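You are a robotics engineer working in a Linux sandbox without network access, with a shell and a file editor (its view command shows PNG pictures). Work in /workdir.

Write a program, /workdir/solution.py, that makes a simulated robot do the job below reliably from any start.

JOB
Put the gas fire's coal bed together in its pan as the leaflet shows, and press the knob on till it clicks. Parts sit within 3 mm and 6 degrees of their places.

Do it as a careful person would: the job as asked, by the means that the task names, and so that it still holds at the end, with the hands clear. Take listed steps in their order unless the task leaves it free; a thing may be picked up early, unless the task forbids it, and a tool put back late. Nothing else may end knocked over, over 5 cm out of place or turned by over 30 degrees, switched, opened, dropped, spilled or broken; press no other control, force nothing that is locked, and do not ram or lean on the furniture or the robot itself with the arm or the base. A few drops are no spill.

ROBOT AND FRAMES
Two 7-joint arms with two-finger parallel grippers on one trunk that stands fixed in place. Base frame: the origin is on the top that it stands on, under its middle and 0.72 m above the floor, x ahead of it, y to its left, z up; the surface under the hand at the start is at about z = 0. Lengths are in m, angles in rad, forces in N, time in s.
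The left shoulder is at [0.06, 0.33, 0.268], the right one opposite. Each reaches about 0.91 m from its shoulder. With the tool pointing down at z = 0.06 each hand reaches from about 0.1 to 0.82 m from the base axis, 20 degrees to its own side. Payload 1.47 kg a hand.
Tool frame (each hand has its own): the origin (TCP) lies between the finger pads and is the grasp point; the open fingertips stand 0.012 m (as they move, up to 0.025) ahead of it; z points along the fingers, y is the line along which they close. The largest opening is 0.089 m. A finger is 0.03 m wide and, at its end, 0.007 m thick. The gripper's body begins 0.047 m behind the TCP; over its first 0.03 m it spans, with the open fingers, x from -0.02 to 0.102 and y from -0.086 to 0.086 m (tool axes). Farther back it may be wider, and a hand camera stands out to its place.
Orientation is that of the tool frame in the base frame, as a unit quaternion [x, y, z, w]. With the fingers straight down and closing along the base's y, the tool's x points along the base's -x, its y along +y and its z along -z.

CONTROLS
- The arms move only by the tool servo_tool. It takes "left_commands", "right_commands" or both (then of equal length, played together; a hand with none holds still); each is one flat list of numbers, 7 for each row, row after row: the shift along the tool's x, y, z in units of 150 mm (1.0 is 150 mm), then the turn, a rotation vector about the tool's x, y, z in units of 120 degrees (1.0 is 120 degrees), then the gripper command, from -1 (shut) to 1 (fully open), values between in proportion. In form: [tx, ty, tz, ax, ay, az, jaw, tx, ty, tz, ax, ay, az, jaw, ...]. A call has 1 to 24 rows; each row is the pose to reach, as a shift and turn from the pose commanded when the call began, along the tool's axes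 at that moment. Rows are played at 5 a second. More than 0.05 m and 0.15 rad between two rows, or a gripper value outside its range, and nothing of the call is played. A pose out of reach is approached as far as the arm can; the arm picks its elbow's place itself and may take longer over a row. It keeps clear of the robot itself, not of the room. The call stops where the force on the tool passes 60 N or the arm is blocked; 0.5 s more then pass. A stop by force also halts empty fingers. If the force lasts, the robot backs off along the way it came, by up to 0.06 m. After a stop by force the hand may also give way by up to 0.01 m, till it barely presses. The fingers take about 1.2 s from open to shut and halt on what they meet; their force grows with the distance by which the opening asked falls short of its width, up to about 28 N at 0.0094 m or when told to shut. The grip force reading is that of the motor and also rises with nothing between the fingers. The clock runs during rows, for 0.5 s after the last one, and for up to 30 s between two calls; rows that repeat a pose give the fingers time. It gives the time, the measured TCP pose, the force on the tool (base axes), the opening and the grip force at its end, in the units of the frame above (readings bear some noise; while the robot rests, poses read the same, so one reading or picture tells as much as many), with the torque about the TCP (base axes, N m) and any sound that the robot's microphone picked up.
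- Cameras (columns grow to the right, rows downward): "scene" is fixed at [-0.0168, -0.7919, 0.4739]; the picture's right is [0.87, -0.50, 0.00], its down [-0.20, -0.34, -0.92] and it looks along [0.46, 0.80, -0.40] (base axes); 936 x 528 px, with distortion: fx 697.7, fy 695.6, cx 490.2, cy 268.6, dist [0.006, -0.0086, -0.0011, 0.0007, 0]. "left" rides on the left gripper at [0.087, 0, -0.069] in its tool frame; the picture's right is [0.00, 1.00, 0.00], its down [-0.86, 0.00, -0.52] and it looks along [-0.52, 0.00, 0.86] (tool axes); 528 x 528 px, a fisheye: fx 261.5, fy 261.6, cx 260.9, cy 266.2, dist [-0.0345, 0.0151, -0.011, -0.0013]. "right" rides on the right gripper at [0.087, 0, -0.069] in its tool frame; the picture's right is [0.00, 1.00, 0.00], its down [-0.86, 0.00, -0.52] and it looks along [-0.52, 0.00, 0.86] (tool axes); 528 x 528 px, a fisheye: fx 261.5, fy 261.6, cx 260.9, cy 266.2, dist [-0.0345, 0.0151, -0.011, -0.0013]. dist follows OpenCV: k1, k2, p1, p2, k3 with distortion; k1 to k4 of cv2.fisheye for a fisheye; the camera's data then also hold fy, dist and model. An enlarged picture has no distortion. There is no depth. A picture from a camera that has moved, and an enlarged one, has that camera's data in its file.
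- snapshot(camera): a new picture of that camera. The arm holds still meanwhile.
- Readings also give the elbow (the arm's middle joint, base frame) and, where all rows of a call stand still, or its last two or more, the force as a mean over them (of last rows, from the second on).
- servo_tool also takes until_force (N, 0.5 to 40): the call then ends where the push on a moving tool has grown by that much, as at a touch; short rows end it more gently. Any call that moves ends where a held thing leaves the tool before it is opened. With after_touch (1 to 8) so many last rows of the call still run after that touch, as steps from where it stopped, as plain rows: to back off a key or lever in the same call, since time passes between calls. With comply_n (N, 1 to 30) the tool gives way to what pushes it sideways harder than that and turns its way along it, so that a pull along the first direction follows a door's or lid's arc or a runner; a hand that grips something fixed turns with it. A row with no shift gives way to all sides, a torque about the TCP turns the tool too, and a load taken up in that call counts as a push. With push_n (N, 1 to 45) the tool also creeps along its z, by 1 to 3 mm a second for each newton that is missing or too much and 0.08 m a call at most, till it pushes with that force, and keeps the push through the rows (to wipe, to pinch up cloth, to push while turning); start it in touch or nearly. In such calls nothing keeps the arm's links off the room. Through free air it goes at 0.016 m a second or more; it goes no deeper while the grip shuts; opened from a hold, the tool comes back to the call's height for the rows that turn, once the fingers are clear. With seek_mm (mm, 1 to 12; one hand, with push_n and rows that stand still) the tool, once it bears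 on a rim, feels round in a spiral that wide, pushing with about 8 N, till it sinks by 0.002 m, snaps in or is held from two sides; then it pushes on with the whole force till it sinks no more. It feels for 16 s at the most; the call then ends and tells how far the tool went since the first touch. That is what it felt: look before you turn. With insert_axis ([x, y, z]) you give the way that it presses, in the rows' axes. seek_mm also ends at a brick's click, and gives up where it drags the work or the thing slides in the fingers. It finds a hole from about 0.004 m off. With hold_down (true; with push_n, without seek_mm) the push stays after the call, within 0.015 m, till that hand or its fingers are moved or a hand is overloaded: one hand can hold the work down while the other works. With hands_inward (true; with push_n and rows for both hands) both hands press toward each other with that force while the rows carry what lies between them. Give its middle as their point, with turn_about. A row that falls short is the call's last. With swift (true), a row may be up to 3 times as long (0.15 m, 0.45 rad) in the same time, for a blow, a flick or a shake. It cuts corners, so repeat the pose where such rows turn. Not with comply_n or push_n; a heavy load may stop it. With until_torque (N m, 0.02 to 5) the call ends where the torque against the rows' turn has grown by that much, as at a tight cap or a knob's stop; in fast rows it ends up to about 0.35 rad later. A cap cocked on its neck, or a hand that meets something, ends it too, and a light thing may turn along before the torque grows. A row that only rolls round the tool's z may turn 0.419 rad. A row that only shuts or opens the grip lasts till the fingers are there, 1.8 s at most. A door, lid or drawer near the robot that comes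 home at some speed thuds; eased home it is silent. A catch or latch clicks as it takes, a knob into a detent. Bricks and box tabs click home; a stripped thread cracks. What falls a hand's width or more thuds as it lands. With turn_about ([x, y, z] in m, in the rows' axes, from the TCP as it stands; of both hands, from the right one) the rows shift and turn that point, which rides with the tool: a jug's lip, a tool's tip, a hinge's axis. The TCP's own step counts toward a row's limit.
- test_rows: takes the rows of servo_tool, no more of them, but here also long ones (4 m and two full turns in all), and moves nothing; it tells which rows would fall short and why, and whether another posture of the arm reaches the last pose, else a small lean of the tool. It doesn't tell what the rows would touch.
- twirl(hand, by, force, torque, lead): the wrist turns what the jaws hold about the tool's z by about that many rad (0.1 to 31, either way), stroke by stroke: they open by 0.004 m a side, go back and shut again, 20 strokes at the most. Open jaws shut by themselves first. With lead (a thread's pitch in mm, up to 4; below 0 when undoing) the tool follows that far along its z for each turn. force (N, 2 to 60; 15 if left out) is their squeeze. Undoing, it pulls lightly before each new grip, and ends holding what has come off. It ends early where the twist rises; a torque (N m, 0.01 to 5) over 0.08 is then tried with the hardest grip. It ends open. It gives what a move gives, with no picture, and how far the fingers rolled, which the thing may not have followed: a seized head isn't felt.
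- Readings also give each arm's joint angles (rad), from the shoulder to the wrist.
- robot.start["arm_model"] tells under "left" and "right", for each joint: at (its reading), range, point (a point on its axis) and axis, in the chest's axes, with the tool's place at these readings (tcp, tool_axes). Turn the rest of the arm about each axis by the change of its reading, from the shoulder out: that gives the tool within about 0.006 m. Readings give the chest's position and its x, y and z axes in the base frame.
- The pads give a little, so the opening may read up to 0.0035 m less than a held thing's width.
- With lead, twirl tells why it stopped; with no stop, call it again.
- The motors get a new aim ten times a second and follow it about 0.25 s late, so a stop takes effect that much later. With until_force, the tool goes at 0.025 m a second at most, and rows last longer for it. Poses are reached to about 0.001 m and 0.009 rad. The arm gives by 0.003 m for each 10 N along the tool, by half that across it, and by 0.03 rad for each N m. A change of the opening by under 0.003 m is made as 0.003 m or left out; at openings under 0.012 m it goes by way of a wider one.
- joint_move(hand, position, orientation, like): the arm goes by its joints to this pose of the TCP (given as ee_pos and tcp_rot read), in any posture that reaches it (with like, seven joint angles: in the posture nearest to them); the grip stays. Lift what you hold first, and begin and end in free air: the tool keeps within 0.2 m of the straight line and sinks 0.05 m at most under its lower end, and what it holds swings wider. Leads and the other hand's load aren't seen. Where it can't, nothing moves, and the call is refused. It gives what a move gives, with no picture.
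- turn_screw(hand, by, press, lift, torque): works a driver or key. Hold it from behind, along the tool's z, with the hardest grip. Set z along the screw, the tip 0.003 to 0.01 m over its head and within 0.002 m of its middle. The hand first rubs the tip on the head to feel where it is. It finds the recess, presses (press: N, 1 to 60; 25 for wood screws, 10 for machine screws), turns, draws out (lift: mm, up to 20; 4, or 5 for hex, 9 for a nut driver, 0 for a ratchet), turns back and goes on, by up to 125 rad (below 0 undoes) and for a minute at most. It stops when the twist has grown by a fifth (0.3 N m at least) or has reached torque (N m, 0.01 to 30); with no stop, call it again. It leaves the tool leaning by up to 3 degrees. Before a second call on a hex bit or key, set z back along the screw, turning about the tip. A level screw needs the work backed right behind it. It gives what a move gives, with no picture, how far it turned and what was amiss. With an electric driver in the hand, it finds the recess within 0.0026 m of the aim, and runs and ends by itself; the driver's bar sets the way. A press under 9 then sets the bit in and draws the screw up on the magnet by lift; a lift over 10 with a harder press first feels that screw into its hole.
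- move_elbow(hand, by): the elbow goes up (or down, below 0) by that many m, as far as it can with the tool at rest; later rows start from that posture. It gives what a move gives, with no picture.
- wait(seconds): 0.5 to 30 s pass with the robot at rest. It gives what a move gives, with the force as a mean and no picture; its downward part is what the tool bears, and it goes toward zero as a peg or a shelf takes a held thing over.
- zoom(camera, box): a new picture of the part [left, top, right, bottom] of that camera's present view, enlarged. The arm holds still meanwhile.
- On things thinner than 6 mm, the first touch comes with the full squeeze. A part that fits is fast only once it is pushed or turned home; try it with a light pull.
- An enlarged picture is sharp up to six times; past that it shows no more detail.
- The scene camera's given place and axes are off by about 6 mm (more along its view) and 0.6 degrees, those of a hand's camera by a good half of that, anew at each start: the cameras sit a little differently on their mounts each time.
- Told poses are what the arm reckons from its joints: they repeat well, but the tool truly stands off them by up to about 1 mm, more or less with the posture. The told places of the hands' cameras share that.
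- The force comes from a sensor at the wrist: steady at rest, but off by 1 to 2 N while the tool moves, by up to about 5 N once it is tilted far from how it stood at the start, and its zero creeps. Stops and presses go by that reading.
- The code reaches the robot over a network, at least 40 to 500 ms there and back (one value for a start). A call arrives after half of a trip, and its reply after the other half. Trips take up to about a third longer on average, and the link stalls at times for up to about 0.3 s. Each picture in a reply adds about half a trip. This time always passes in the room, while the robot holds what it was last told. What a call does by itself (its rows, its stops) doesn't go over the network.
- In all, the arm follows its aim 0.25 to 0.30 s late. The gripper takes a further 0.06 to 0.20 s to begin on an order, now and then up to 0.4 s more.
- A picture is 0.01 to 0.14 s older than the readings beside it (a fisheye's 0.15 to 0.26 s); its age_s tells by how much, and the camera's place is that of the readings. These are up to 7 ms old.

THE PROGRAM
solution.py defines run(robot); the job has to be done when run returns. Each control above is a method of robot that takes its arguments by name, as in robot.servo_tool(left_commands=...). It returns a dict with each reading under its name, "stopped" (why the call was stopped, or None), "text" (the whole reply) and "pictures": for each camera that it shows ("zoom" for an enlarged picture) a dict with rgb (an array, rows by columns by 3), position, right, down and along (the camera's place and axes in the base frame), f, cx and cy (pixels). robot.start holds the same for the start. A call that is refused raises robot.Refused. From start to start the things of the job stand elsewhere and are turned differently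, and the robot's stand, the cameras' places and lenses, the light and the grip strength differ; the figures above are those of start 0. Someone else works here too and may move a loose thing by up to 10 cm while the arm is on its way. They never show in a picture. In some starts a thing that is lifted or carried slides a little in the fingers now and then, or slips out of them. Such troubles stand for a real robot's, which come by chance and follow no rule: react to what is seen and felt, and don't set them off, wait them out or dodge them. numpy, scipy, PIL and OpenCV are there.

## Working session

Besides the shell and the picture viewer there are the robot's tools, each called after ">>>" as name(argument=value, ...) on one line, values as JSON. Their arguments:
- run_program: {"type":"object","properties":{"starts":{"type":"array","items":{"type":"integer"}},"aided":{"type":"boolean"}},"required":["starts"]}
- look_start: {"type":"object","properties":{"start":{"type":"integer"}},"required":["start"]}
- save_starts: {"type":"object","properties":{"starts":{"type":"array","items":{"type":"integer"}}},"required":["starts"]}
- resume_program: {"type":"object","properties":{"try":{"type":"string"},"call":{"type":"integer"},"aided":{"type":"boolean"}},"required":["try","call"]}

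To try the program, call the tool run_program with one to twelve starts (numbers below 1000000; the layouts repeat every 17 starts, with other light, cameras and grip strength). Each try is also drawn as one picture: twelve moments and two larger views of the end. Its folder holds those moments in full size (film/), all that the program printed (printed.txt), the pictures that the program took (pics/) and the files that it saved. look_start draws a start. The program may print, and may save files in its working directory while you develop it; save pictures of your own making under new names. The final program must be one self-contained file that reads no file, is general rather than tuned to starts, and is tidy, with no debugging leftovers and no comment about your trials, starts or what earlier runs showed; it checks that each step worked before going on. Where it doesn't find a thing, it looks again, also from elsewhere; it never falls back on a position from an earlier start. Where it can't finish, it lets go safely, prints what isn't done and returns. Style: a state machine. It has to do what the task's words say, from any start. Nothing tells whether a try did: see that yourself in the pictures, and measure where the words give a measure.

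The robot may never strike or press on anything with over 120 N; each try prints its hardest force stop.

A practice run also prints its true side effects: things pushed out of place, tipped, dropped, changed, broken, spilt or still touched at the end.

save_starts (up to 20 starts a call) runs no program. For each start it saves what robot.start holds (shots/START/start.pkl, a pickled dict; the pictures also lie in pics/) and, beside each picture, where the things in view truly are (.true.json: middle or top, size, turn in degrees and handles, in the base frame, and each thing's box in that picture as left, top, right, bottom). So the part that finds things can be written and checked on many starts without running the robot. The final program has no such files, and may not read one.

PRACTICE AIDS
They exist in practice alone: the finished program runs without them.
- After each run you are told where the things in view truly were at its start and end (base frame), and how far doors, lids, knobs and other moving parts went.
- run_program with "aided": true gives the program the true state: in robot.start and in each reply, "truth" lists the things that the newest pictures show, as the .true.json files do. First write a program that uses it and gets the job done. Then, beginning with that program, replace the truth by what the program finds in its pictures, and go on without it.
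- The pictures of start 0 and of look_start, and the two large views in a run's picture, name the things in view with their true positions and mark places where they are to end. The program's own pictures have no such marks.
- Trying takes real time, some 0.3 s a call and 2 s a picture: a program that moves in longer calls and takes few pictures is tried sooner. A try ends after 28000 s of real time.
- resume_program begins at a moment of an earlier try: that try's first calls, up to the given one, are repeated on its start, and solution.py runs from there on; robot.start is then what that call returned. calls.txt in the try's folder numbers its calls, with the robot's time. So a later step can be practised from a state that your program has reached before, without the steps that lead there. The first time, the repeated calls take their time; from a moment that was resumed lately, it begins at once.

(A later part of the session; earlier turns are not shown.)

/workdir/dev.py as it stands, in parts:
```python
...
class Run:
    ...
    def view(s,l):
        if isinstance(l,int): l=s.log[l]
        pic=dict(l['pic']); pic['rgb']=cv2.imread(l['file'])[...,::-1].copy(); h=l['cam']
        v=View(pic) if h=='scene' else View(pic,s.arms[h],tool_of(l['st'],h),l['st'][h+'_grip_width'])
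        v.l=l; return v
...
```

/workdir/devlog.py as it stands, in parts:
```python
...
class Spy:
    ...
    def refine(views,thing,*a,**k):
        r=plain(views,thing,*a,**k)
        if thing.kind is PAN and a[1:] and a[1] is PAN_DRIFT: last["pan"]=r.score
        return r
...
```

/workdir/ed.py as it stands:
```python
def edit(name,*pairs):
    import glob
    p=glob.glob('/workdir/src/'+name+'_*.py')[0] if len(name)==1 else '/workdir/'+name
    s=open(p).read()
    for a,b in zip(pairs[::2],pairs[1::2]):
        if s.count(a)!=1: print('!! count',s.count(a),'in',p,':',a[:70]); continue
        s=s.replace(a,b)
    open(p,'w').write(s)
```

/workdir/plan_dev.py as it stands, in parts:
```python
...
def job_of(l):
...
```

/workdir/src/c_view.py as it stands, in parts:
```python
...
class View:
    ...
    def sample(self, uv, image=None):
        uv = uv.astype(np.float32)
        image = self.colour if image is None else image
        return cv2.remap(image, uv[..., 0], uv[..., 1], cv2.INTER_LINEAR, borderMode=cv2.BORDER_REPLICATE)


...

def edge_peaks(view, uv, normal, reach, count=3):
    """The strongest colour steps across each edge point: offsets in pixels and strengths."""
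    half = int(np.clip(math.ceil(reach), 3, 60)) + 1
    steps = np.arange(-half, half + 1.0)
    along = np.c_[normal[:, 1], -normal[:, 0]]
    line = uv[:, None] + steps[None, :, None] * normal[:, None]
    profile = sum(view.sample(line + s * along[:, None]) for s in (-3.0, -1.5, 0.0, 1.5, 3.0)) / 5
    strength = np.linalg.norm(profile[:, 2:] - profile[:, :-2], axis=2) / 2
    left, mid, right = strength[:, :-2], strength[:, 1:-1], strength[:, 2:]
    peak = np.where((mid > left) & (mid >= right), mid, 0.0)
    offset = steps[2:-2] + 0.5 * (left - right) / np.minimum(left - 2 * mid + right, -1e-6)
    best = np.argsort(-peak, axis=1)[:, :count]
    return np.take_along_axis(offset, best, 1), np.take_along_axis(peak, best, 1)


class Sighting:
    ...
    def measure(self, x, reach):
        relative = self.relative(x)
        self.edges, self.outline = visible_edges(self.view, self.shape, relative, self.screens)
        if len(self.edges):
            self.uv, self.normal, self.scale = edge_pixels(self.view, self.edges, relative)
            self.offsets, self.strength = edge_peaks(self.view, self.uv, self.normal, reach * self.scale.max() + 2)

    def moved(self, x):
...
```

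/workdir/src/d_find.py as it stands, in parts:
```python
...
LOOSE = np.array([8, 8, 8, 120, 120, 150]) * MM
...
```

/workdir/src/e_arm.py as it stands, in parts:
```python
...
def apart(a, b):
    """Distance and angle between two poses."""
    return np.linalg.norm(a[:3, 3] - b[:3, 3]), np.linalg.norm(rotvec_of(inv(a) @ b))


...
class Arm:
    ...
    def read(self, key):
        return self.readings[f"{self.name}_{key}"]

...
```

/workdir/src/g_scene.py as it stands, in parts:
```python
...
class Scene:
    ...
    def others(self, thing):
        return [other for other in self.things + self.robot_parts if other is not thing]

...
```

```bash
cd /workdir && cat > t20.py <<'EOF'
from plan_dev import *
import time,collections
S=collections.defaultdict(list); t0=time.time()
for d in sorted(glob.glob('runs/019*')):
    R=Run(d)
    for i,l in enumerate(R.log[:-1]):
        tag=l['tag'].split()[0]
        if tag not in('approach','grasp','check'): continue
        job,sc,cur=job_of(R.log[i+1]); R.arms={a.name:a for a in job.arms}; v=R.view(l)
        if tag=='check' and not R.log[i+1]['tag'].startswith(('check','locate')): cur=[t for t,o in zip(sc.things,l['things']) if o[3]][0]
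        r=refine([v],cur,sc.others(cur),LOOSE*0.3,(5,3,1.5),0.0)
        tr=[t for t in l['truth'] if t['name']==cur.kind.name]; e=min([np.linalg.norm(r.middle-t['centre']) for t in tr],default=1)
        S[cur.kind.name[-6:],tag,e<0.008].append(round(r.score*100))
for k in sorted(S): print(k,sorted(S[k]))
print(time.time()-t0)
EOF
python t20.py > b1.txt; python - <<'EOF'
from ed import edit
edit('c',
'''def edge_peaks(view, uv, normal, reach, count=3):
    """The strongest colour steps across each edge point: offsets in pixels and strengths."""''',
'''def median_of_five(a, b, c, d, e):
    low = np.maximum(np.minimum(a, b), np.minimum(c, d))
    high = np.minimum(np.maximum(a, b), np.maximum(c, d))
    return np.maximum(np.minimum(low, high), np.minimum(np.maximum(low, high), e))


def edge_peaks(view, uv, normal, reach, apart, count=3):
    """The strongest colour steps across each edge point: offsets in pixels and strengths.

    Each is read on five lines so many pixels `apart`, so that specks and small holes don't count."""''',
'''    along = np.c_[normal[:, 1], -normal[:, 0]]
''','''    along = np.c_[normal[:, 1], -normal[:, 0]] * apart[:, None]
''',
'''    profile = sum(view.sample(line + s * along[:, None]) for s in (-3.0, -1.5, 0.0, 1.5, 3.0)) / 5
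''','''    profile = median_of_five(*(view.sample(line + i * along[:, None]) for i in range(-2, 3)))
''',
'''            self.offsets, self.strength = edge_peaks(self.view, self.uv, self.normal, reach * self.scale.max() + 2)
''','''            reach, apart = reach * self.scale.max() + 2, np.maximum(1.5, 0.5 * self.shape.spacing * self.scale)
            self.offsets, self.strength = edge_peaks(self.view, self.uv, self.normal, reach, apart)
''')
s=open('/workdir/src/c_view.py').read().replace('reach, apart','reach, pitch').replace('`apart`','apart as `pitch` says').replace('so many pixels apart as','as many pixels apart as').replace('* apart[:, None]','* pitch[:, None]'); open('/workdir/src/c_view.py','w').write(s)
EOF
python t20.py > b2.txt; paste -d'\n' b1.txt b2.txt | sed 's/np.//g' | awk 'NR%2{printf "%s  ->  ",$0;next}{sub(/.*\) /,"");print}'
```

```text
(' cheek', 'approach', True_) [73, 74, 77, 79, 80, 83, 86, 90]  ->  [73, 76, 79, 81, 81, 83, 87, 88]
(' cheek', 'check', True_) [77, 77, 77, 82, 83, 84, 87, 89]  ->  [75, 76, 80, 82, 84, 85, 86, 89]
(' cheek', 'grasp', True_) [86, 86, 87, 87, 87, 88, 88, 89]  ->  [85, 86, 86, 86, 86, 87, 87, 88]
('d coal', 'approach', True_) [81, 89, 91, 94, 94, 95, 96, 97, 97, 97, 97, 99]  ->  [81, 90, 90, 94, 95, 96, 96, 96, 97, 97, 98, 99]
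('d coal', 'check', True_) [61, 65, 72, 75, 79, 79, 80, 83, 86, 86, 88, 93]  ->  [63, 64, 73, 74, 79, 79, 81, 82, 87, 87, 87, 92]
('d coal', 'grasp', True_) [74, 76, 78, 81, 86, 88, 89, 90, 91, 94, 96, 96]  ->  [76, 77, 79, 82, 86, 88, 89, 89, 92, 94, 96, 96]
('e knob', 'approach', True_) [84, 88, 95, 96]  ->  [84, 89, 95, 96]
('e knob', 'check', True_) [89, 91, 92, 94]  ->  [89, 89, 90, 94]
('e knob', 'grasp', True_) [80, 85, 86, 96]  ->  [81, 84, 85, 95]
('plaque', 'approach', False_) [56, 75, 85, 87]  ->  [55, 75, 85, 85]
('plaque', 'approach', True_) [95, 95, 95, 95, 95, 96, 97]  ->  [95, 95, 95, 95, 96, 96, 97]
('plaque', 'check', False_) [84, 85, 87]  ->  [83, 84, 84]
('plaque', 'check', True_) [95, 96, 97, 97]  ->  [95, 96, 96, 97]
('plaque', 'grasp', False_) [53, 61, 67, 79, 81]  ->  [51, 62, 65, 78, 79]
('plaque', 'grasp', True_) [85, 90, 90, 93, 93, 95]  ->  [84, 90, 90, 93, 93, 94]
('s fret', 'approach', True_) [69, 75, 80, 84]  ->  [68, 73, 77, 84]
('s fret', 'check', True_) [64, 69, 72, 76]  ->  [66, 66, 72, 76]
('s fret', 'grasp', True_) [82, 82, 88, 91]  ->  [78, 80, 83, 90]
('upport', 'approach', True_) [86, 89, 91, 93, 93]  ->  [86, 89, 91, 92, 94]
('upport', 'check', True_) [73, 75, 78, 79]  ->  [72, 77, 78, 78]
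('upport', 'grasp', True_) [89, 91, 94, 94, 95]  ->  [88, 89, 94, 94, 94]
2.9538464546203613  ->  3.0741524696350098
```

```bash
cd /workdir && ls && wc -l src/*.py && cat build.sh && cat ed.py && cat src/a_geom.py src/b_kit.py
```

```text
aided1.py
b1.txt
b2.txt
bench.py
build.sh
cal1.pkl
cal1.py
cal2.py
cal3.py
cal4.py
cal5.py
coal1.py
coal2.py
coal_22.pkl
coal_23.pkl
coal_24.pkl
coal_25.pkl
coal_26.pkl
coal_27.pkl
coal_28.pkl
coal_29.pkl
coal_30.pkl
coal_31.pkl
coal_32.pkl
coal_33.pkl
coal_34.pkl
coal_35.pkl
coal_36.pkl
coal_37.pkl
coal_38.pkl
coal_39.pkl
coal_40.pkl
coal_41.pkl
coal_42.pkl
coal_43.pkl
coalsil.pkl
col.py
dev.py
dev.txt
devlog.py
ed.py
exp1.py
exp2.py
exp3.py
exp_head.py
explib.py
final.py
fing.py
layouts.pkl
leaf1.py
lint.py
lsheet.py
mont.py
mountR.pkl
mounts.pkl
paints.pkl
pics
plan_dev.py
reach.py
rel.pkl
rep.py
runs
sheet.py
shots
solution.py
src
src_v1
start0
t1.py
t10.py
t11.py
t12.py
t13.py
t14.py
t15.py
t16.py
t17.py
t18.py
t19.py
t2.py
t20.py
t3.py
t4.py
t5.py
t6.py
t7.py
t8.py
t9.py
tab.py
v
  157 src/a_geom.py
  298 src/b_kit.py
  185 src/c_view.py
  272 src/d_find.py
  174 src/e_arm.py
  250 src/f_plan.py
  305 src/g_scene.py
  408 src/h_job.py
    4 src/i_run.py
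 2053 total
cd /workdir; cat src/[a-h]_*.py devlog.py $1 > solution.py; cat src/[a-i]_*.py > final.py; python lint.py final.py; python -c "import solution"
def edit(name,*pairs):
    import glob
    p=glob.glob('/workdir/src/'+name+'_*.py')[0] if len(name)==1 else '/workdir/'+name
    s=open(p).read()
    for a,b in zip(pairs[::2],pairs[1::2]):
        if s.count(a)!=1: print('!! count',s.count(a),'in',p,':',a[:70]); continue
        s=s.replace(a,b)
    open(p,'w').write(s)
import collections
import functools
import itertools
import math

import cv2
import numpy as np
from scipy.spatial import ConvexHull
from scipy.spatial.transform import Rotation

MM = 0.001
UP = np.array([0.0, 0.0, 1.0])


# ---------------------------------------------------------------- poses

def pose(t=(0, 0, 0), rotvec=(0, 0, 0)):
    T = np.eye(4)
    T[:3, :3] = cv2.Rodrigues(np.asarray(rotvec, float))[0]
    T[:3, 3] = t
    return T


def flat(x, y, z, yaw):
    return pose((x, y, z), (0, 0, yaw))


def inv(T):
    out = np.eye(4)
    out[:3, :3] = T[:3, :3].T
    out[:3, 3] = -T[:3, :3].T @ T[:3, 3]
    return out


def apply(T, P):
    return np.asarray(P, float) @ T[:3, :3].T + T[:3, 3]


def rotvec_of(T):
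    return Rotation.from_matrix(T[:3, :3]).as_rotvec()


def yaw_of(T):
    return math.atan2(T[1, 0], T[0, 0])


def lean_of(T):
    return math.acos(float(np.clip(T[2, 2], -1, 1)))


def wrap(a, period=2 * math.pi):
    return (a + period / 2) % period - period / 2


def shifted(T, d):
    out = T.copy()
    out[:3, 3] += d
    return out


def raised(T, height):
    return shifted(T, height * UP)


def backed(T, distance):
    """A tool's pose drawn back along the tool."""
    return T @ pose((0, 0, -distance))


def turned(x=0.0, y=0.0, z=0.0):
    """A turn by so many degrees about x, then y, then z."""
    return pose(rotvec=Rotation.from_euler("xyz", (x, y, z), degrees=True).as_rotvec())


def nudged(T, x, about):
    """T shifted by x[:3] and turned by x[3:6] about a point, all in the frame that T is given in."""
    return pose(about + x[:3], x[3:6]) @ shifted(T, -about)


def mm(length):
    return round(length / MM)


def unit(v):
    v = np.asarray(v, float)
    return v / (np.linalg.norm(v, axis=-1, keepdims=True) + 1e-12)


# ---------------------------------------------------------------- shapes

def box(x, y, z):
    """Corners of a box; each argument is a (low, high) pair in mm."""
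    return np.array([[a, b, c] for a in x for b in y for c in z], float) * MM


def ring(radius, z, x=0.0, y=0.0, n=24):
    a = np.arange(n) * 2 * math.pi / n
    return np.c_[x + radius * np.cos(a), y + radius * np.sin(a), np.full(n, float(z))] * MM


def rectangle(x, y, z):
    return np.array([[x[0], y[0], z], [x[1], y[0], z], [x[1], y[1], z], [x[0], y[1], z]], float) * MM


class Shape:
    """A rigid thing as convex solids and as points along the edges that a camera can see."""

    def __init__(self, spacing=3.0):
        self.spacing = spacing * MM
        self.solids = []
        self.corners = np.zeros((0, 3))
        self.edges = np.zeros((0, 14))

    def edge(self, a, b, face_a, face_b, outline_only, weight):
        length = np.linalg.norm(b - a)
        n = max(1, round(length / self.spacing))
        t = (np.arange(n)[:, None] + 0.5) / n
        rest = np.r_[(b - a) / length, face_a, face_b, outline_only, weight * min(1.0, length / self.spacing)]
        self.edges = np.vstack([self.edges, np.c_[a + t * (b - a), np.tile(rest, (n, 1))]])

    def solid(self, points, weight=1.0, crease=0.6):
        """Add a convex solid. Edges flatter than `crease` rad count only where they form the outline."""
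        hull = ConvexHull(points)
        self.solids.append((points[hull.vertices], np.unique(hull.equations.round(7), axis=0)))
        self.corners = np.vstack([self.corners, points[hull.vertices]])
        for i, (triangle, others) in enumerate(zip(hull.simplices, hull.neighbors)):
            for k, j in enumerate(others):
                face_a, face_b = hull.equations[i, :3], hull.equations[j, :3]
                if j > i and face_a @ face_b < 0.9999 and weight > 0:
                    a, b = points[np.delete(triangle, k)]
                    self.edge(a, b, face_a, face_b, face_a @ face_b > math.cos(crease), weight)
        return self

    def mark(self, points, weight=1.0, pocket=False):
        """Add a closed line on a top face. The rim of a pocket counts only where it hides the pocket's wall."""
        for a, b in zip(points, np.roll(points, -1, axis=0)):
            wall = unit(np.cross(UP, b - a))
            wall *= np.sign(wall @ (points.mean(axis=0) - a))
            self.edge(a, b, UP, wall if pocket else UP, pocket, weight)
        return self

    def depth_of(self, points):
        """How deep each point (own frame) lies inside the solids; below 0 outside."""
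        return np.max([-(points @ planes[:, :3].T + planes[:, 3]).max(axis=1) for _, planes in self.solids], axis=0)

    def hides(self, eye, points, grow=0.0):
        """Which points (own frame) are hidden from the eye by the solids, grown by so many m."""
        hidden = np.zeros(len(points), bool)
        for _, planes in self.solids:
            at_eye = planes[:, :3] @ eye + planes[:, 3] - grow
            at_point = points @ planes[:, :3].T + planes[:, 3] - grow
            with np.errstate(divide="ignore", invalid="ignore"):
                cut = at_eye / (at_eye - at_point)
            enter = np.where((at_eye > 0) & (at_point <= 0), cut, 0.0).max(axis=1)
            leave = np.where((at_eye <= 0) & (at_point > 0), cut, 1.0).min(axis=1)
            hidden |= (enter < leave) & ~((at_eye > 0) & (at_point > 0)).any(axis=1)
        return hidden


# ---------------------------------------------------------------- the hand (tool frame)

FULL_OPENING, FINGER_HALF = 0.0889, 0.015
TOOL_DOWN = np.diag([1.0, -1.0, -1.0, 1.0])


def fingertip(opening):
    """How far the fingertips stand ahead of the TCP; the fingers swing on links."""
    return math.sqrt(0.055 ** 2 - (0.035465 - (FULL_OPENING - opening) / 2) ** 2) - 0.030039


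def tool_pose(point, heading, lean=0.0):
    """The tool pointing down with its camera toward `heading`; a positive lean brings the camera lower."""
    return flat(*point, heading) @ pose(rotvec=(0, lean, 0)) @ TOOL_DOWN


FINGER_BACK = ((7, 0), (7, 9), (8, 18), (13, 24), (15, 36), (21, 44), (29, 51), (37, 58), (42, 70))


@functools.lru_cache(maxsize=None)
def hand_points(opening_mm):
    """Points on the fingers, and points on the rest of the hand."""
    half, tip = opening_mm / 2, fingertip(opening_mm * MM) / MM
    outline = FINGER_BACK + ((0, 0), (0, 12), (0, 24))
    fingers = [[x, side * (half + out), tip - back]
               for side in (-1, 1) for x in (-15, -5, 5, 15) for out, back in outline]
    body = [[x, y, -47] for x in np.linspace(-30, 30, 6) for y in np.linspace(-55, 55, 10)]
    body += [[x, y, z] for z in (-70, -100, -130) for x in (-38, 0, 38) for y in (-58, -29, 0, 29, 58)]
    camera = [[x, y, z] for x, z in ((50, -80), (62, -72), (74, -64), (86, -58), (98, -52), (106, -64), (112, -78))
              for y in (-14, 0, 14)]
    wrist = np.vstack([ring(52, z, n=12) for z in (-160, -200, -240, -280)])
    return np.array(fingers) * MM, np.vstack([np.array(body + camera) * MM, wrist])


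@functools.lru_cache(maxsize=None)
def hand_screen(opening_mm):
    """What the hand hides from its own camera."""
    half, tip = opening_mm / 2, fingertip(opening_mm * MM) / MM
    shape = Shape().solid(box((-36, 36), (-58, 58), (-150, -51)), 0.0)
    for side in (-1, 1):
        for outline in (((0, 0), (8, 0), (15, 24), (15, 38), (0, 38)), ((0, 36), (17, 36), (44, 62), (-8, 80))):
            points = [[x, side * max(half + out, min(back / 5, 7)), tip - back]
                      for x in (-16, 16) for out, back in outline]
            shape.solid(np.array(points) * MM, 0.0)
    return shape


@functools.lru_cache(maxsize=None)
def hand_shape(opening_mm):
    """The whole hand with its camera and wrist, as something for the other hand to keep clear of."""
    shape = Shape().solid(box((36, 112), (-15, 15), (-95, -54)), 0.0)
    shape.solid(np.vstack([ring(54, z, n=12) for z in (-150, -300)]), 0.0)
    for corners, _ in hand_screen(opening_mm).solids:
        shape.solid(corners, 0.0)
    return shape


def open_fingers():
    """The outline of the fully opened fingers' ends."""
    shape = Shape(1.0)
    for side in (-1, 1):
        shape.solid(box((-15, 15), (46.4 * side, 51.4 * side), (-30, 12)), crease=3)
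        shape.solid(box((-14, 14), (44.4 * side, 46.4 * side), (-30, 11)), crease=3)
    shape.edges = shape.edges[shape.edges[:, 2] > -4 * MM]
    return shape


# ---------------------------------------------------------------- the kit (sizes in mm)

def block(half_x, half_y, height, bevel=0.3):
    return box((bevel - half_x, half_x - bevel), (bevel - half_y, half_y - bevel), (0, height - bevel))


def pan_shape():
    shape = Shape(4).solid(block(145, 85, 34))
    shape.solid(box((-205, -145), (-75, 60), (0, 5)), 0.3)
    shape.solid(box((-194, -162), (-65, -25), (5, 34)), 0.7)
    shape.solid(np.vstack([ring(11, z, -178, -45, 16) for z in (34, 44)]), 0.3)
    shape.solid(np.vstack([ring(4, z, -178, -45, 8) for z in (44, 57)]), 0.0)
    shape.solid(box((-183, -173), (-25, 40), (5, 24)), 0.0)
    pockets = [((-102, 102), (15.5, 69.5)), ((-102, 102), (-38.5, 3.5)), ((113, 131), (-38, 70)),
               ((-131, -113), (-38, 70)), ((80, 100), (-73.5, -59.5)), ((-100, -80), (-73.5, -59.5))]
    for x, y in pockets:
        shape.mark(rectangle(x, y, 34), 0.7, pocket=True)
    return shape


def leaflet_shape():
    board = [[x, y + d, z] for x in (-210, 210) for y, z in ((-96, 2), (54, 265)) for d in (0, 3)]
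    shape = Shape(10).solid(np.array(board) * MM)
    shape.solid(box((-210, 210), (-92, 96), (0, 3)), 0.0)
    prop = [[x, y, z] for x in (-190, 190) for y, z in ((-88, 3), (50, 3), (20, 190))]
    return shape.solid(np.array(prop) * MM, 0.0)


HOLES = (-0.064, 0.0, 0.064)


def support_shape():
    shape = Shape().solid(block(100, 25, 50, 0.4))
    for x in HOLES:
        shape.mark(ring(15.4, 50, x / MM), 0.8, pocket=True)
    return shape


def cheek_shape():
    outline = ((-51.7, 0), (51.7, 0), (51.7, 99.7), (20, 99.7), (-51.7, 48))
    shape = Shape().solid(np.array([[x, y, z] for x in (-6.8, 6.8) for y, z in outline]) * MM, crease=0.5)
    shape.edges[np.abs(shape.edges[:, 3]) > 0.9, 13] *= 3
    return shape


def fret_shape():
    shape = Shape()
    for z in ((16.2, 23.8), (50.2, 59.8)):
        shape.solid(box((-124.8, 124.8), (-4.8, 4.8), z))
    for side in (-1, 1):
        shape.solid(box((82 * side, 98 * side), (-4.8, 4.8), (0, 16)), 0.5)
        finial = [ring(r, z, 117 * side, n=12) for r, z in ((3, 60), (5, 65), (1, 73))]
        shape.solid(np.vstack(finial), 3.0, crease=3)
    return shape


def coal_shape():
    lump = [[18.7, 13.0, 13.6], [23.1, -0.6, 14.2], [-5.0, 22.0, 15.4], [11.6, -19.5, 15.5], [-20.2, 10.8, 15.6],
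            [-22.8, -1.4, 15.9], [-7.8, -21.2, 17.9], [-9.9, -20.7, 19.2], [21.8, -7.0, 26.6], [-21.7, 6.9, 27.2],
            [-1.7, 22.4, 28.3], [0.2, 22.6, 28.6], [-2.9, -22.6, 29.0], [-19.1, -12.6, 29.1], [-19.7, -11.1, 29.9],
            [19.9, 11.0, 29.9], [-4.4, -22.0, 30.6], [-13.0, 0.7, 37.2], [15.1, -2.5, 37.7], [8.9, 10.4, 38.9],
            [14.1, 0.4, 39.1], [-2.5, -14.4, 40.2], [-6.6, 11.8, 40.7], [-3.5, -12.4, 41.8]]
    shape = Shape(1.5).solid(np.vstack([np.array(lump) * MM, ring(12, 8, n=8)]), crease=3)
    return shape.solid(np.vstack([ring(12, z, n=12) for z in (0, 8)]), 0.5, crease=3)


def knob_shape():
    body = np.vstack([ring(17, 0), ring(17.4, 3), ring(17.4, 19), ring(15, 22)])
    return Shape(1.5).solid(body, 0.6, crease=3).mark(ring(11.4, 22.5), 1.5)


Grip = collections.namedtuple("Grip", "tool width cost")
ALL_ROUND = range(0, 360, 15)


def grips(width, points, headings, leans, lie=np.eye(4), cost=0.0):
    """Grips from above on a part that lies like `lie`, as poses of the tool in the part's frame.

    The points (mm, the best first) are for the fingertips' middle; headings and leans are in degrees."""
    found = []
    for point, heading, lean in itertools.product(np.array(points), np.radians(headings), np.radians(leans)):
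        tips = apply(lie, point * MM) + FINGER_HALF * abs(math.sin(lean)) * UP
        tool = inv(lie) @ backed(tool_pose(tips, heading, lean), fingertip(width * MM))
        found.append(Grip(tool, width * MM, cost + 6 * abs(lean) + np.linalg.norm(point - points[0]) / 8))
    return found


class Kind:
    """A sort of thing. `turns` tells in how many turns about its upright it is the same (0: in any).

    Parts also have the `depth` of their seat, their grips, and `falls`: other ways than upright that they may lie."""

    def __init__(self, name, shape, turns=0, paints=(), depth=0, grips=(), falls=()):
        self.name, self.shape, self.turns, self.paints = name, shape, turns, paints
        self.depth, self.grips = depth * MM, grips
        self.lies = [self.resting(lie, 0.0) for lie in (np.eye(4), *falls)]
        low, high = shape.corners.min(axis=0), shape.corners.max(axis=0)
        self.middle, self.half_size = (low + high) / 2, (high - low) / 2
        self.radius = np.linalg.norm(shape.corners - self.middle, axis=1).max()
        self.bulk = Shape().solid(shape.corners, 0.0)
        points = np.random.default_rng(0).uniform(low, high, (3000, 3))
        self.inner = points[shape.depth_of(points) > 3 * MM][:32]

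    def lowest(self, where):
        return apply(where, self.shape.corners)[:, 2].min()

    def resting(self, where, height):
        return raised(where, height - self.lowest(where))

    def grips_at(self, where):
        return self.grips


class RoundKind(Kind):
    """A part that can be taken from any side: across its `waist`, with the fingertips a little past it."""

    def __init__(self, name, shape, paints, depth, width, waist, past, falls=()):
        super().__init__(name, shape, 0, paints, depth, (), falls)
        self.width, self.waist, self.past = width * MM, waist * MM, past * MM

    def grips_at(self, where):
        upright = lean_of(where) < 0.2
        first = yaw_of(where) if upright else math.atan2(where[1, 2], where[0, 2])
        floor = self.lowest(where) + (self.waist - self.past if upright else 0.003)
        leans = (0, -20, 15, 25, 35, -45) if upright else (0, -15, 15, -30, 30, -45, -60)
        found = []
        for heading, lean in itertools.product(first + np.radians(ALL_ROUND), np.radians(leans)):
            tips = backed(tool_pose(apply(where, self.waist * UP), heading, lean), -self.past)
            tips = raised(tips, max(0.0, floor + FINGER_HALF * abs(math.sin(lean)) - tips[2, 3]))
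            tool = inv(where) @ backed(tips, fingertip(self.width))
            if self.waist > self.width / 2 or abs(tool[2, 1]) < 0.15:
                found.append(Grip(tool, self.width, 6 * abs(lean) + 10 * abs(tool[2, 1])))
        return found


def bar_grips(width, height, tips, offsets):
    upright = grips(width, [(x, 0, z) for z in tips for x in offsets], (0, 180), (0, -15, 20))
    on_side = [grips(height, [(x, side * (width / 2 - 10), height / 2) for x in (-45, 45)], (0, 180), (0, -25),
                     turned(x=-90 * side)) for side in (-1, 1)]
    return upright + on_side[0] + on_side[1]


def cheek_grips():
    """By its faces from any edge; lying flat, across the wedge that its slope makes with another edge."""
    found = grips(14, [(0, 14, 62), (0, 30, 68)], (90, 270), (0, -15, 15, 25, -35))
    for point, turn in (((0, 20, 45), 90), ((0, 8, 30), 180), ((0, -22, 25), 270), ((0, -2, 52), -36)):
        found += grips(14, [point], (90, 270), (0, -25, 25), turned(x=turn), 6.0)
    for side in (-1, 1):
        lie = turned(y=90 * side)
        found += grips(69, [(4 * side, -30.8, 28.3)], (90 - 17.9 * side, 270 - 17.9 * side), (0,), lie)
        found += grips(56, [(4 * side, -49.8, 22.1)], (90 - 17.9 * side, 270 - 17.9 * side), (0,), lie, 5.0)
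    return found


def fret_grips():
    """By its top rail, so that the camera sees both ends; lying flat, across its rails."""
    found = []
    for side in (-1, 1):
        found += grips(10, [(16 * side, 0, 40)], (90 - 90 * side,), (12,))
        found += grips(10, [(16 * side, 0, 41)], (90 - 90 * side,), (0, -15, 22), cost=6.0)
        found += grips(44, [(x, 2.5 * side, 38) for x in (-38, 38)], (0, 180), (0, -15), turned(x=-90 * side))
    return found


# Log brightness, red against blue and green against both, beside the gripper's grey; then their spreads.
PAPER = ((-0.05, 0.03, 0.00), (0.25, 0.10, 0.05))
STEEL = ((-0.40, -0.01, 0.00), (0.25, 0.10, 0.04))
SLATE = ((-0.72, 0.03, 0.00), (0.30, 0.11, 0.04))
BLACK = ((-1.25, 0.02, 0.00), (0.25, 0.11, 0.05))
CREAM = ((-0.15, 0.22, 0.05), (0.28, 0.10, 0.04))
CARD = ((-0.35, 0.27, 0.06), (0.35, 0.11, 0.05))
BRICK = ((-0.92, 0.62, -0.05), (0.33, 0.19, 0.11))
BRASS = ((-0.35, 0.85, 0.25), (0.50, 0.30, 0.12))

PAN = Kind("burner pan", pan_shape(), 1, [STEEL])
LEAFLET = Kind("leaflet", leaflet_shape(), 1, [PAPER])
RACK = Kind("cheek rack", Shape().solid(block(55, 65, 22)), 2, [CARD, BRICK])
STAND = Kind("fret stand", Shape().solid(block(110, 25, 22)), 2, [CARD, BRASS])
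PLAQUE = Kind("burner plaque", Shape().solid(block(100, 19, 26)), 2, [CREAM], 10,
              bar_grips(38, 26, (14,), (0, -25, 25, -50, 50)), [turned(y=12), turned(x=30), turned(x=90)])
SUPPORT = Kind("coal support", support_shape(), 2, [SLATE], 10,
               bar_grips(50, 50, (27, 34), (0, -20, 20)), [turned(y=12), turned(x=30), turned(x=90)])
CHEEK = Kind("side cheek", cheek_shape(), 1, [BRICK], 16, cheek_grips(),
             [turned(y=side * angle) for side in (-1, 1) for angle in (90, 65, 35, 115)] + [turned(x=-90)]
             + [turned(x=angle) @ turned(y=side * 90) for side in (-1, 1) for angle in (-25, 25)])
FRET = Kind("brass fret", fret_shape(), 2, [BRASS], 16, fret_grips(),
            [turned(x=angle) for angle in (90, 65, 35, 115)] + [turned(x=90, y=angle) for angle in (-10, 10)]
            + [turned(y=8)])
COAL = RoundKind("moulded coal", coal_shape(), [BLACK], 8, 46, 24, 12)
KNOB = RoundKind("valve knob", knob_shape(), [BLACK, SLATE, BRASS], 14, 34, 11, 6, [turned(x=90), turned(x=180)])

# The holders that parts come in, with their places there; and all pairs of things of which one sits in the other.
HOLDERS = {CHEEK: (RACK, [flat(x, 0, 0.008, yaw) for x in (-0.03, 0.03) for yaw in (0, math.pi)]),
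           FRET: (STAND, [flat(0, 0, 0.008, 0)])}
SOCKETS = [{RACK, CHEEK}, {STAND, FRET}, {SUPPORT, COAL}] + [{PAN, kind} for kind in (PLAQUE, SUPPORT, CHEEK, FRET, KNOB)]

# The leaflet's steps in their order: the part, and where its foot sits in the pan's frame.
STEPS = [(kind, pose(np.array(foot) * MM)) for kind, foot in (
    (PLAQUE, (0, -17.5, 24)), (SUPPORT, (0, 42.5, 24)), (CHEEK, (-122, 16, 18)), (CHEEK, (122, 16, 18)),
    (FRET, (0, -66.5, 18)), (COAL, (0, 42.5, 66)), (COAL, (-64, 42.5, 66)), (COAL, (64, 42.5, 66)),
    (KNOB, (-178, -45, 44)))]


class Thing:
    """A thing at its pose. `score` tells how well the pictures bore that out, from 0 to 1."""

    def __init__(self, kind, where, score=0.0):
        self.kind, self.pose, self.score = kind, where, score

    @property
    def middle(self):
        return apply(self.pose, self.kind.middle)

    @property
    def inner(self):
        return apply(self.pose, self.kind.inner)

    @property
    def surface(self):
        return apply(self.pose, self.kind.shape.edges[::3, :3])

    def gap(self, points):
        """A lower bound of the distance from these points to the thing; below 0 inside it."""
        own = apply(inv(self.pose), points)
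        far = (np.abs(own - self.kind.middle) - self.kind.half_size).max(axis=1)
        own = own[far < 0.04]
        if not len(own):
            return far.min()
        return -(self.kind.bulk if self.kind is FRET else self.kind.shape).depth_of(own).max()
```

```bash
cd /workdir && cat src/c_view.py
```

```text
# ---------------------------------------------------------------- pictures

CHROMA_GAIN = 2.2
GRIPPER_PATCH = np.s_[460:500, 200:320]


class View:
    """One picture with its camera. `told` is the camera's pose as the robot reports it."""

    def __init__(self, picture, arm, tool, opening):
        self.arm, self.tool, self.opening = arm, tool, opening
        self.rgb = picture["rgb"]
        self.height, self.width = self.rgb.shape[:2]
        axes = np.array([picture["right"], picture["down"], picture["along"]], float).T
        self.told = pose(picture["position"], Rotation.from_matrix(axes).as_rotvec())
        self.f = np.array([picture["f"], picture.get("fy", picture["f"])], float)
        self.centre = np.array([picture["cx"], picture["cy"]], float)
        self.model, self.dist = picture.get("model"), picture.get("dist")
        log = np.log(cv2.GaussianBlur(self.rgb.astype(np.float32), (0, 0), 0.8) + 16.0)
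        r, g, b = cv2.split(log)
        chroma = [cv2.GaussianBlur(c, (0, 0), 0.8) * CHROMA_GAIN for c in ((r - b) / 2.45, (2 * g - r - b) / 4.24)]
        self.colour = cv2.merge([(r + g + b) / 3] + chroma)
        if self.model == "fisheye":
            arm.grey = np.median(self.colour[GRIPPER_PATCH].reshape(-1, 3), axis=0)
        self.colour -= arm.grey

    @property
    def camera(self):
        return self.told @ self.arm.mount

    def project(self, P):
        """Pixels of points given in the camera's frame."""
        x, y, z = P[..., 0], P[..., 1], P[..., 2]
        k = self.dist
        if self.model == "fisheye":
            r = np.hypot(x, y) + 1e-12
            angle = np.arctan2(r, z)
            s = np.minimum(angle, 1.3) ** 2
            scale = angle * (1 + s * (k[0] + s * (k[1] + s * (k[2] + s * k[3])))) / r
            u, v = x * scale, y * scale
        else:
            z = np.maximum(z, 1e-3)
            u, v = x / z, y / z
            if self.model == "radial":
                s = np.minimum(u * u + v * v, 2.0)
                scale = 1 + s * (k[0] + s * (k[1] + s * k[4]))
                u, v = (u * scale + 2 * k[2] * u * v + k[3] * (s + 2 * u * u),
                        v * scale + k[2] * (s + 2 * v * v) + 2 * k[3] * u * v)
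        return np.stack([u, v], axis=-1) * self.f + self.centre

    def shows(self, uv, margin=3.0):
        ok = ((uv > margin) & (uv < np.array([self.width, self.height]) - 1 - margin)).all(axis=-1)
        if self.model == "fisheye":
            ok &= np.linalg.norm(uv - self.centre, axis=-1) < 266 - margin
        return ok

    def sample(self, uv, image=None):
        uv = uv.astype(np.float32)
        image = self.colour if image is None else image
        return cv2.remap(image, uv[..., 0], uv[..., 1], cv2.INTER_LINEAR, borderMode=cv2.BORDER_REPLICATE)


def visible_edges(view, shape, relative, screens=()):
    """Edge rows of a shape that the view shows, and whether each is part of the outline.

    `relative` takes the shape's frame to the camera's; screens are (shape, relative) of things in the way."""
    eye = inv(relative)[:3, 3]
    e = shape.edges
    sight = unit(eye - e[:, :3])
    a, b = (e[:, 6:9] * sight).sum(1), (e[:, 9:12] * sight).sum(1)
    outline = (a > 0) != (b > 0)
    keep = outline | ((a > 0.04) & (b > 0.04) & (e[:, 12] == 0))
    keep &= np.abs((e[:, 3:6] * sight).sum(1)) < 0.985
    seen = apply(relative, e[:, :3])
    keep &= (seen[:, 2] > 0.01) & view.shows(view.project(seen))
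    index = np.flatnonzero(keep)
    index = index[~shape.hides(eye, e[index, :3] + 0.7 * MM * sight[index], -0.05 * MM)]
    for other, other_relative in screens:
        back = inv(other_relative)
        towards = apply(back @ relative, e[index, :3] + 2.5 * MM * sight[index])
        index = index[~other.hides(back[:3, 3], towards, 0.8 * MM)]
    return e[index], outline[index]


def edge_pixels(view, edges, relative):
    """Pixel, unit normal in the picture and pixels per metre of each edge point."""
    seen = apply(relative, edges[:, :3])
    uv = view.project(seen)
    along = unit(view.project(seen + 0.2 * MM * edges[:, 3:6] @ relative[:3, :3].T) - uv)
    depth = np.linalg.norm(seen, axis=1) if view.model == "fisheye" else seen[:, 2]
    return uv, np.c_[-along[:, 1], along[:, 0]], view.f[0] / depth


def median_of_five(a, b, c, d, e):
    low = np.maximum(np.minimum(a, b), np.minimum(c, d))
    high = np.minimum(np.maximum(a, b), np.maximum(c, d))
    return np.maximum(np.minimum(low, high), np.minimum(np.maximum(low, high), e))


def edge_peaks(view, uv, normal, reach, pitch, count=3):
    """The strongest colour steps across each edge point: offsets in pixels and strengths.

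    Each is read on five lines as many pixels apart as `pitch` says, so that specks and small holes don't count."""
    half = int(np.clip(math.ceil(reach), 3, 60)) + 1
    steps = np.arange(-half, half + 1.0)
    along = np.c_[normal[:, 1], -normal[:, 0]] * pitch[:, None]
    line = uv[:, None] + steps[None, :, None] * normal[:, None]
    profile = median_of_five(*(view.sample(line + i * along[:, None]) for i in range(-2, 3)))
    strength = np.linalg.norm(profile[:, 2:] - profile[:, :-2], axis=2) / 2
    left, mid, right = strength[:, :-2], strength[:, 1:-1], strength[:, 2:]
    peak = np.where((mid > left) & (mid >= right), mid, 0.0)
    offset = steps[2:-2] + 0.5 * (left - right) / np.minimum(left - 2 * mid + right, -1e-6)
    best = np.argsort(-peak, axis=1)[:, :count]
    return np.take_along_axis(offset, best, 1), np.take_along_axis(peak, best, 1)


class Sighting:
    """A shape in one view. `relative(x)` gives its pose in the camera's frame for the unknowns x."""

    def __init__(self, view, shape, relative, screens=(), weight=1.0):
        self.view, self.shape, self.relative, self.screens, self.weight = view, shape, relative, screens, weight

    def measure(self, x, reach):
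        relative = self.relative(x)
        self.edges, self.outline = visible_edges(self.view, self.shape, relative, self.screens)
        if len(self.edges):
            self.uv, self.normal, self.scale = edge_pixels(self.view, self.edges, relative)
            reach, pitch = reach * self.scale.max() + 2, np.maximum(1.5, 0.5 * self.shape.spacing * self.scale)
            self.offsets, self.strength = edge_peaks(self.view, self.uv, self.normal, reach, pitch)

    def moved(self, x):
        """How far each edge point has gone across its edge since it was measured, in pixels."""
        uv = self.view.project(apply(self.relative(x), self.edges[:, :3]))
        return ((uv - self.uv) * self.normal).sum(1)

    def match(self, x, slack):
        """Gap (m) to the best colour step for each edge point, and the trust in it."""
        gaps = (self.offsets - self.moved(x)[:, None]) / self.scale[:, None]
        slack = np.hypot(slack, 0.7 / self.scale)[:, None]
        clear = self.strength ** 2 / (self.strength ** 2 + 0.018 ** 2)
        trust = clear * np.exp(-0.5 * (gaps / slack) ** 2)
        best = np.argmax(trust * np.sqrt(self.strength), axis=1)[:, None]
        return np.take_along_axis(gaps, best, 1)[:, 0], np.take_along_axis(trust, best, 1)[:, 0]

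    def support(self, x):
        """The share of the edges that the picture bears out; the worst borne out direction counts most."""
        trust, weight = self.match(x, 0.6 * MM)[1], self.edges[:, 13]
        angles = np.arange(12) * math.pi / 12
        facing = (self.normal @ [np.cos(angles), np.sin(angles)]) ** 6 * weight[:, None]
        overall = trust @ weight / weight.sum()
        return math.sqrt(overall * ((trust @ facing + overall) / (facing.sum(axis=0) + 1)).min())


class Fit:
    """Least squares over edge matches, from coarse to fine. The unknowns start at 0 with the given spreads."""

    def __init__(self, sightings, spread, reaches=(6, 3, 1.5), start=None):
        spread = np.asarray(spread, float)
        self.x = np.zeros(len(spread)) if start is None else np.array(start, float)
        self.spread = spread
        for reach in np.array(reaches) * MM:
            for s in sightings:
                s.measure(self.x, reach)
            seen = [s for s in sightings if len(s.edges)]
            slopes = [self.slope(s) for s in seen]
            for slack in (0.6 * reach, 0.45 * reach, 0.3 * reach, 0.3 * reach):
                self.step(seen, slopes, slack)
        self.score = sum(s.support(self.x) * s.edges[:, 13].sum() for s in seen)
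        self.score /= sum(s.edges[:, 13].sum() for s in seen) + 1e-9

    def slope(self, s):
        base = s.moved(self.x)
        return np.stack([s.moved(self.x + 1e-5 * d) - base for d in np.eye(len(self.x))], 1) / 1e-5 / s.scale[:, None]

    def step(self, seen, slopes, slack):
        H, g = np.diag(self.spread ** -2.0), -self.x / self.spread ** 2
        for s, J in zip(seen, slopes):
            gap, trust = s.match(self.x, slack)
            w = s.weight * trust * s.edges[:, 13] / ((0.8 * MM) ** 2 + (1.5 / s.scale) ** 2)
            H = H + J.T @ (J * w[:, None])
            g = g + J.T @ (w * gap)
        self.x = self.x + np.linalg.solve(H, g)
        self.spread_left = np.sqrt(np.diag(np.linalg.inv(H)))
```

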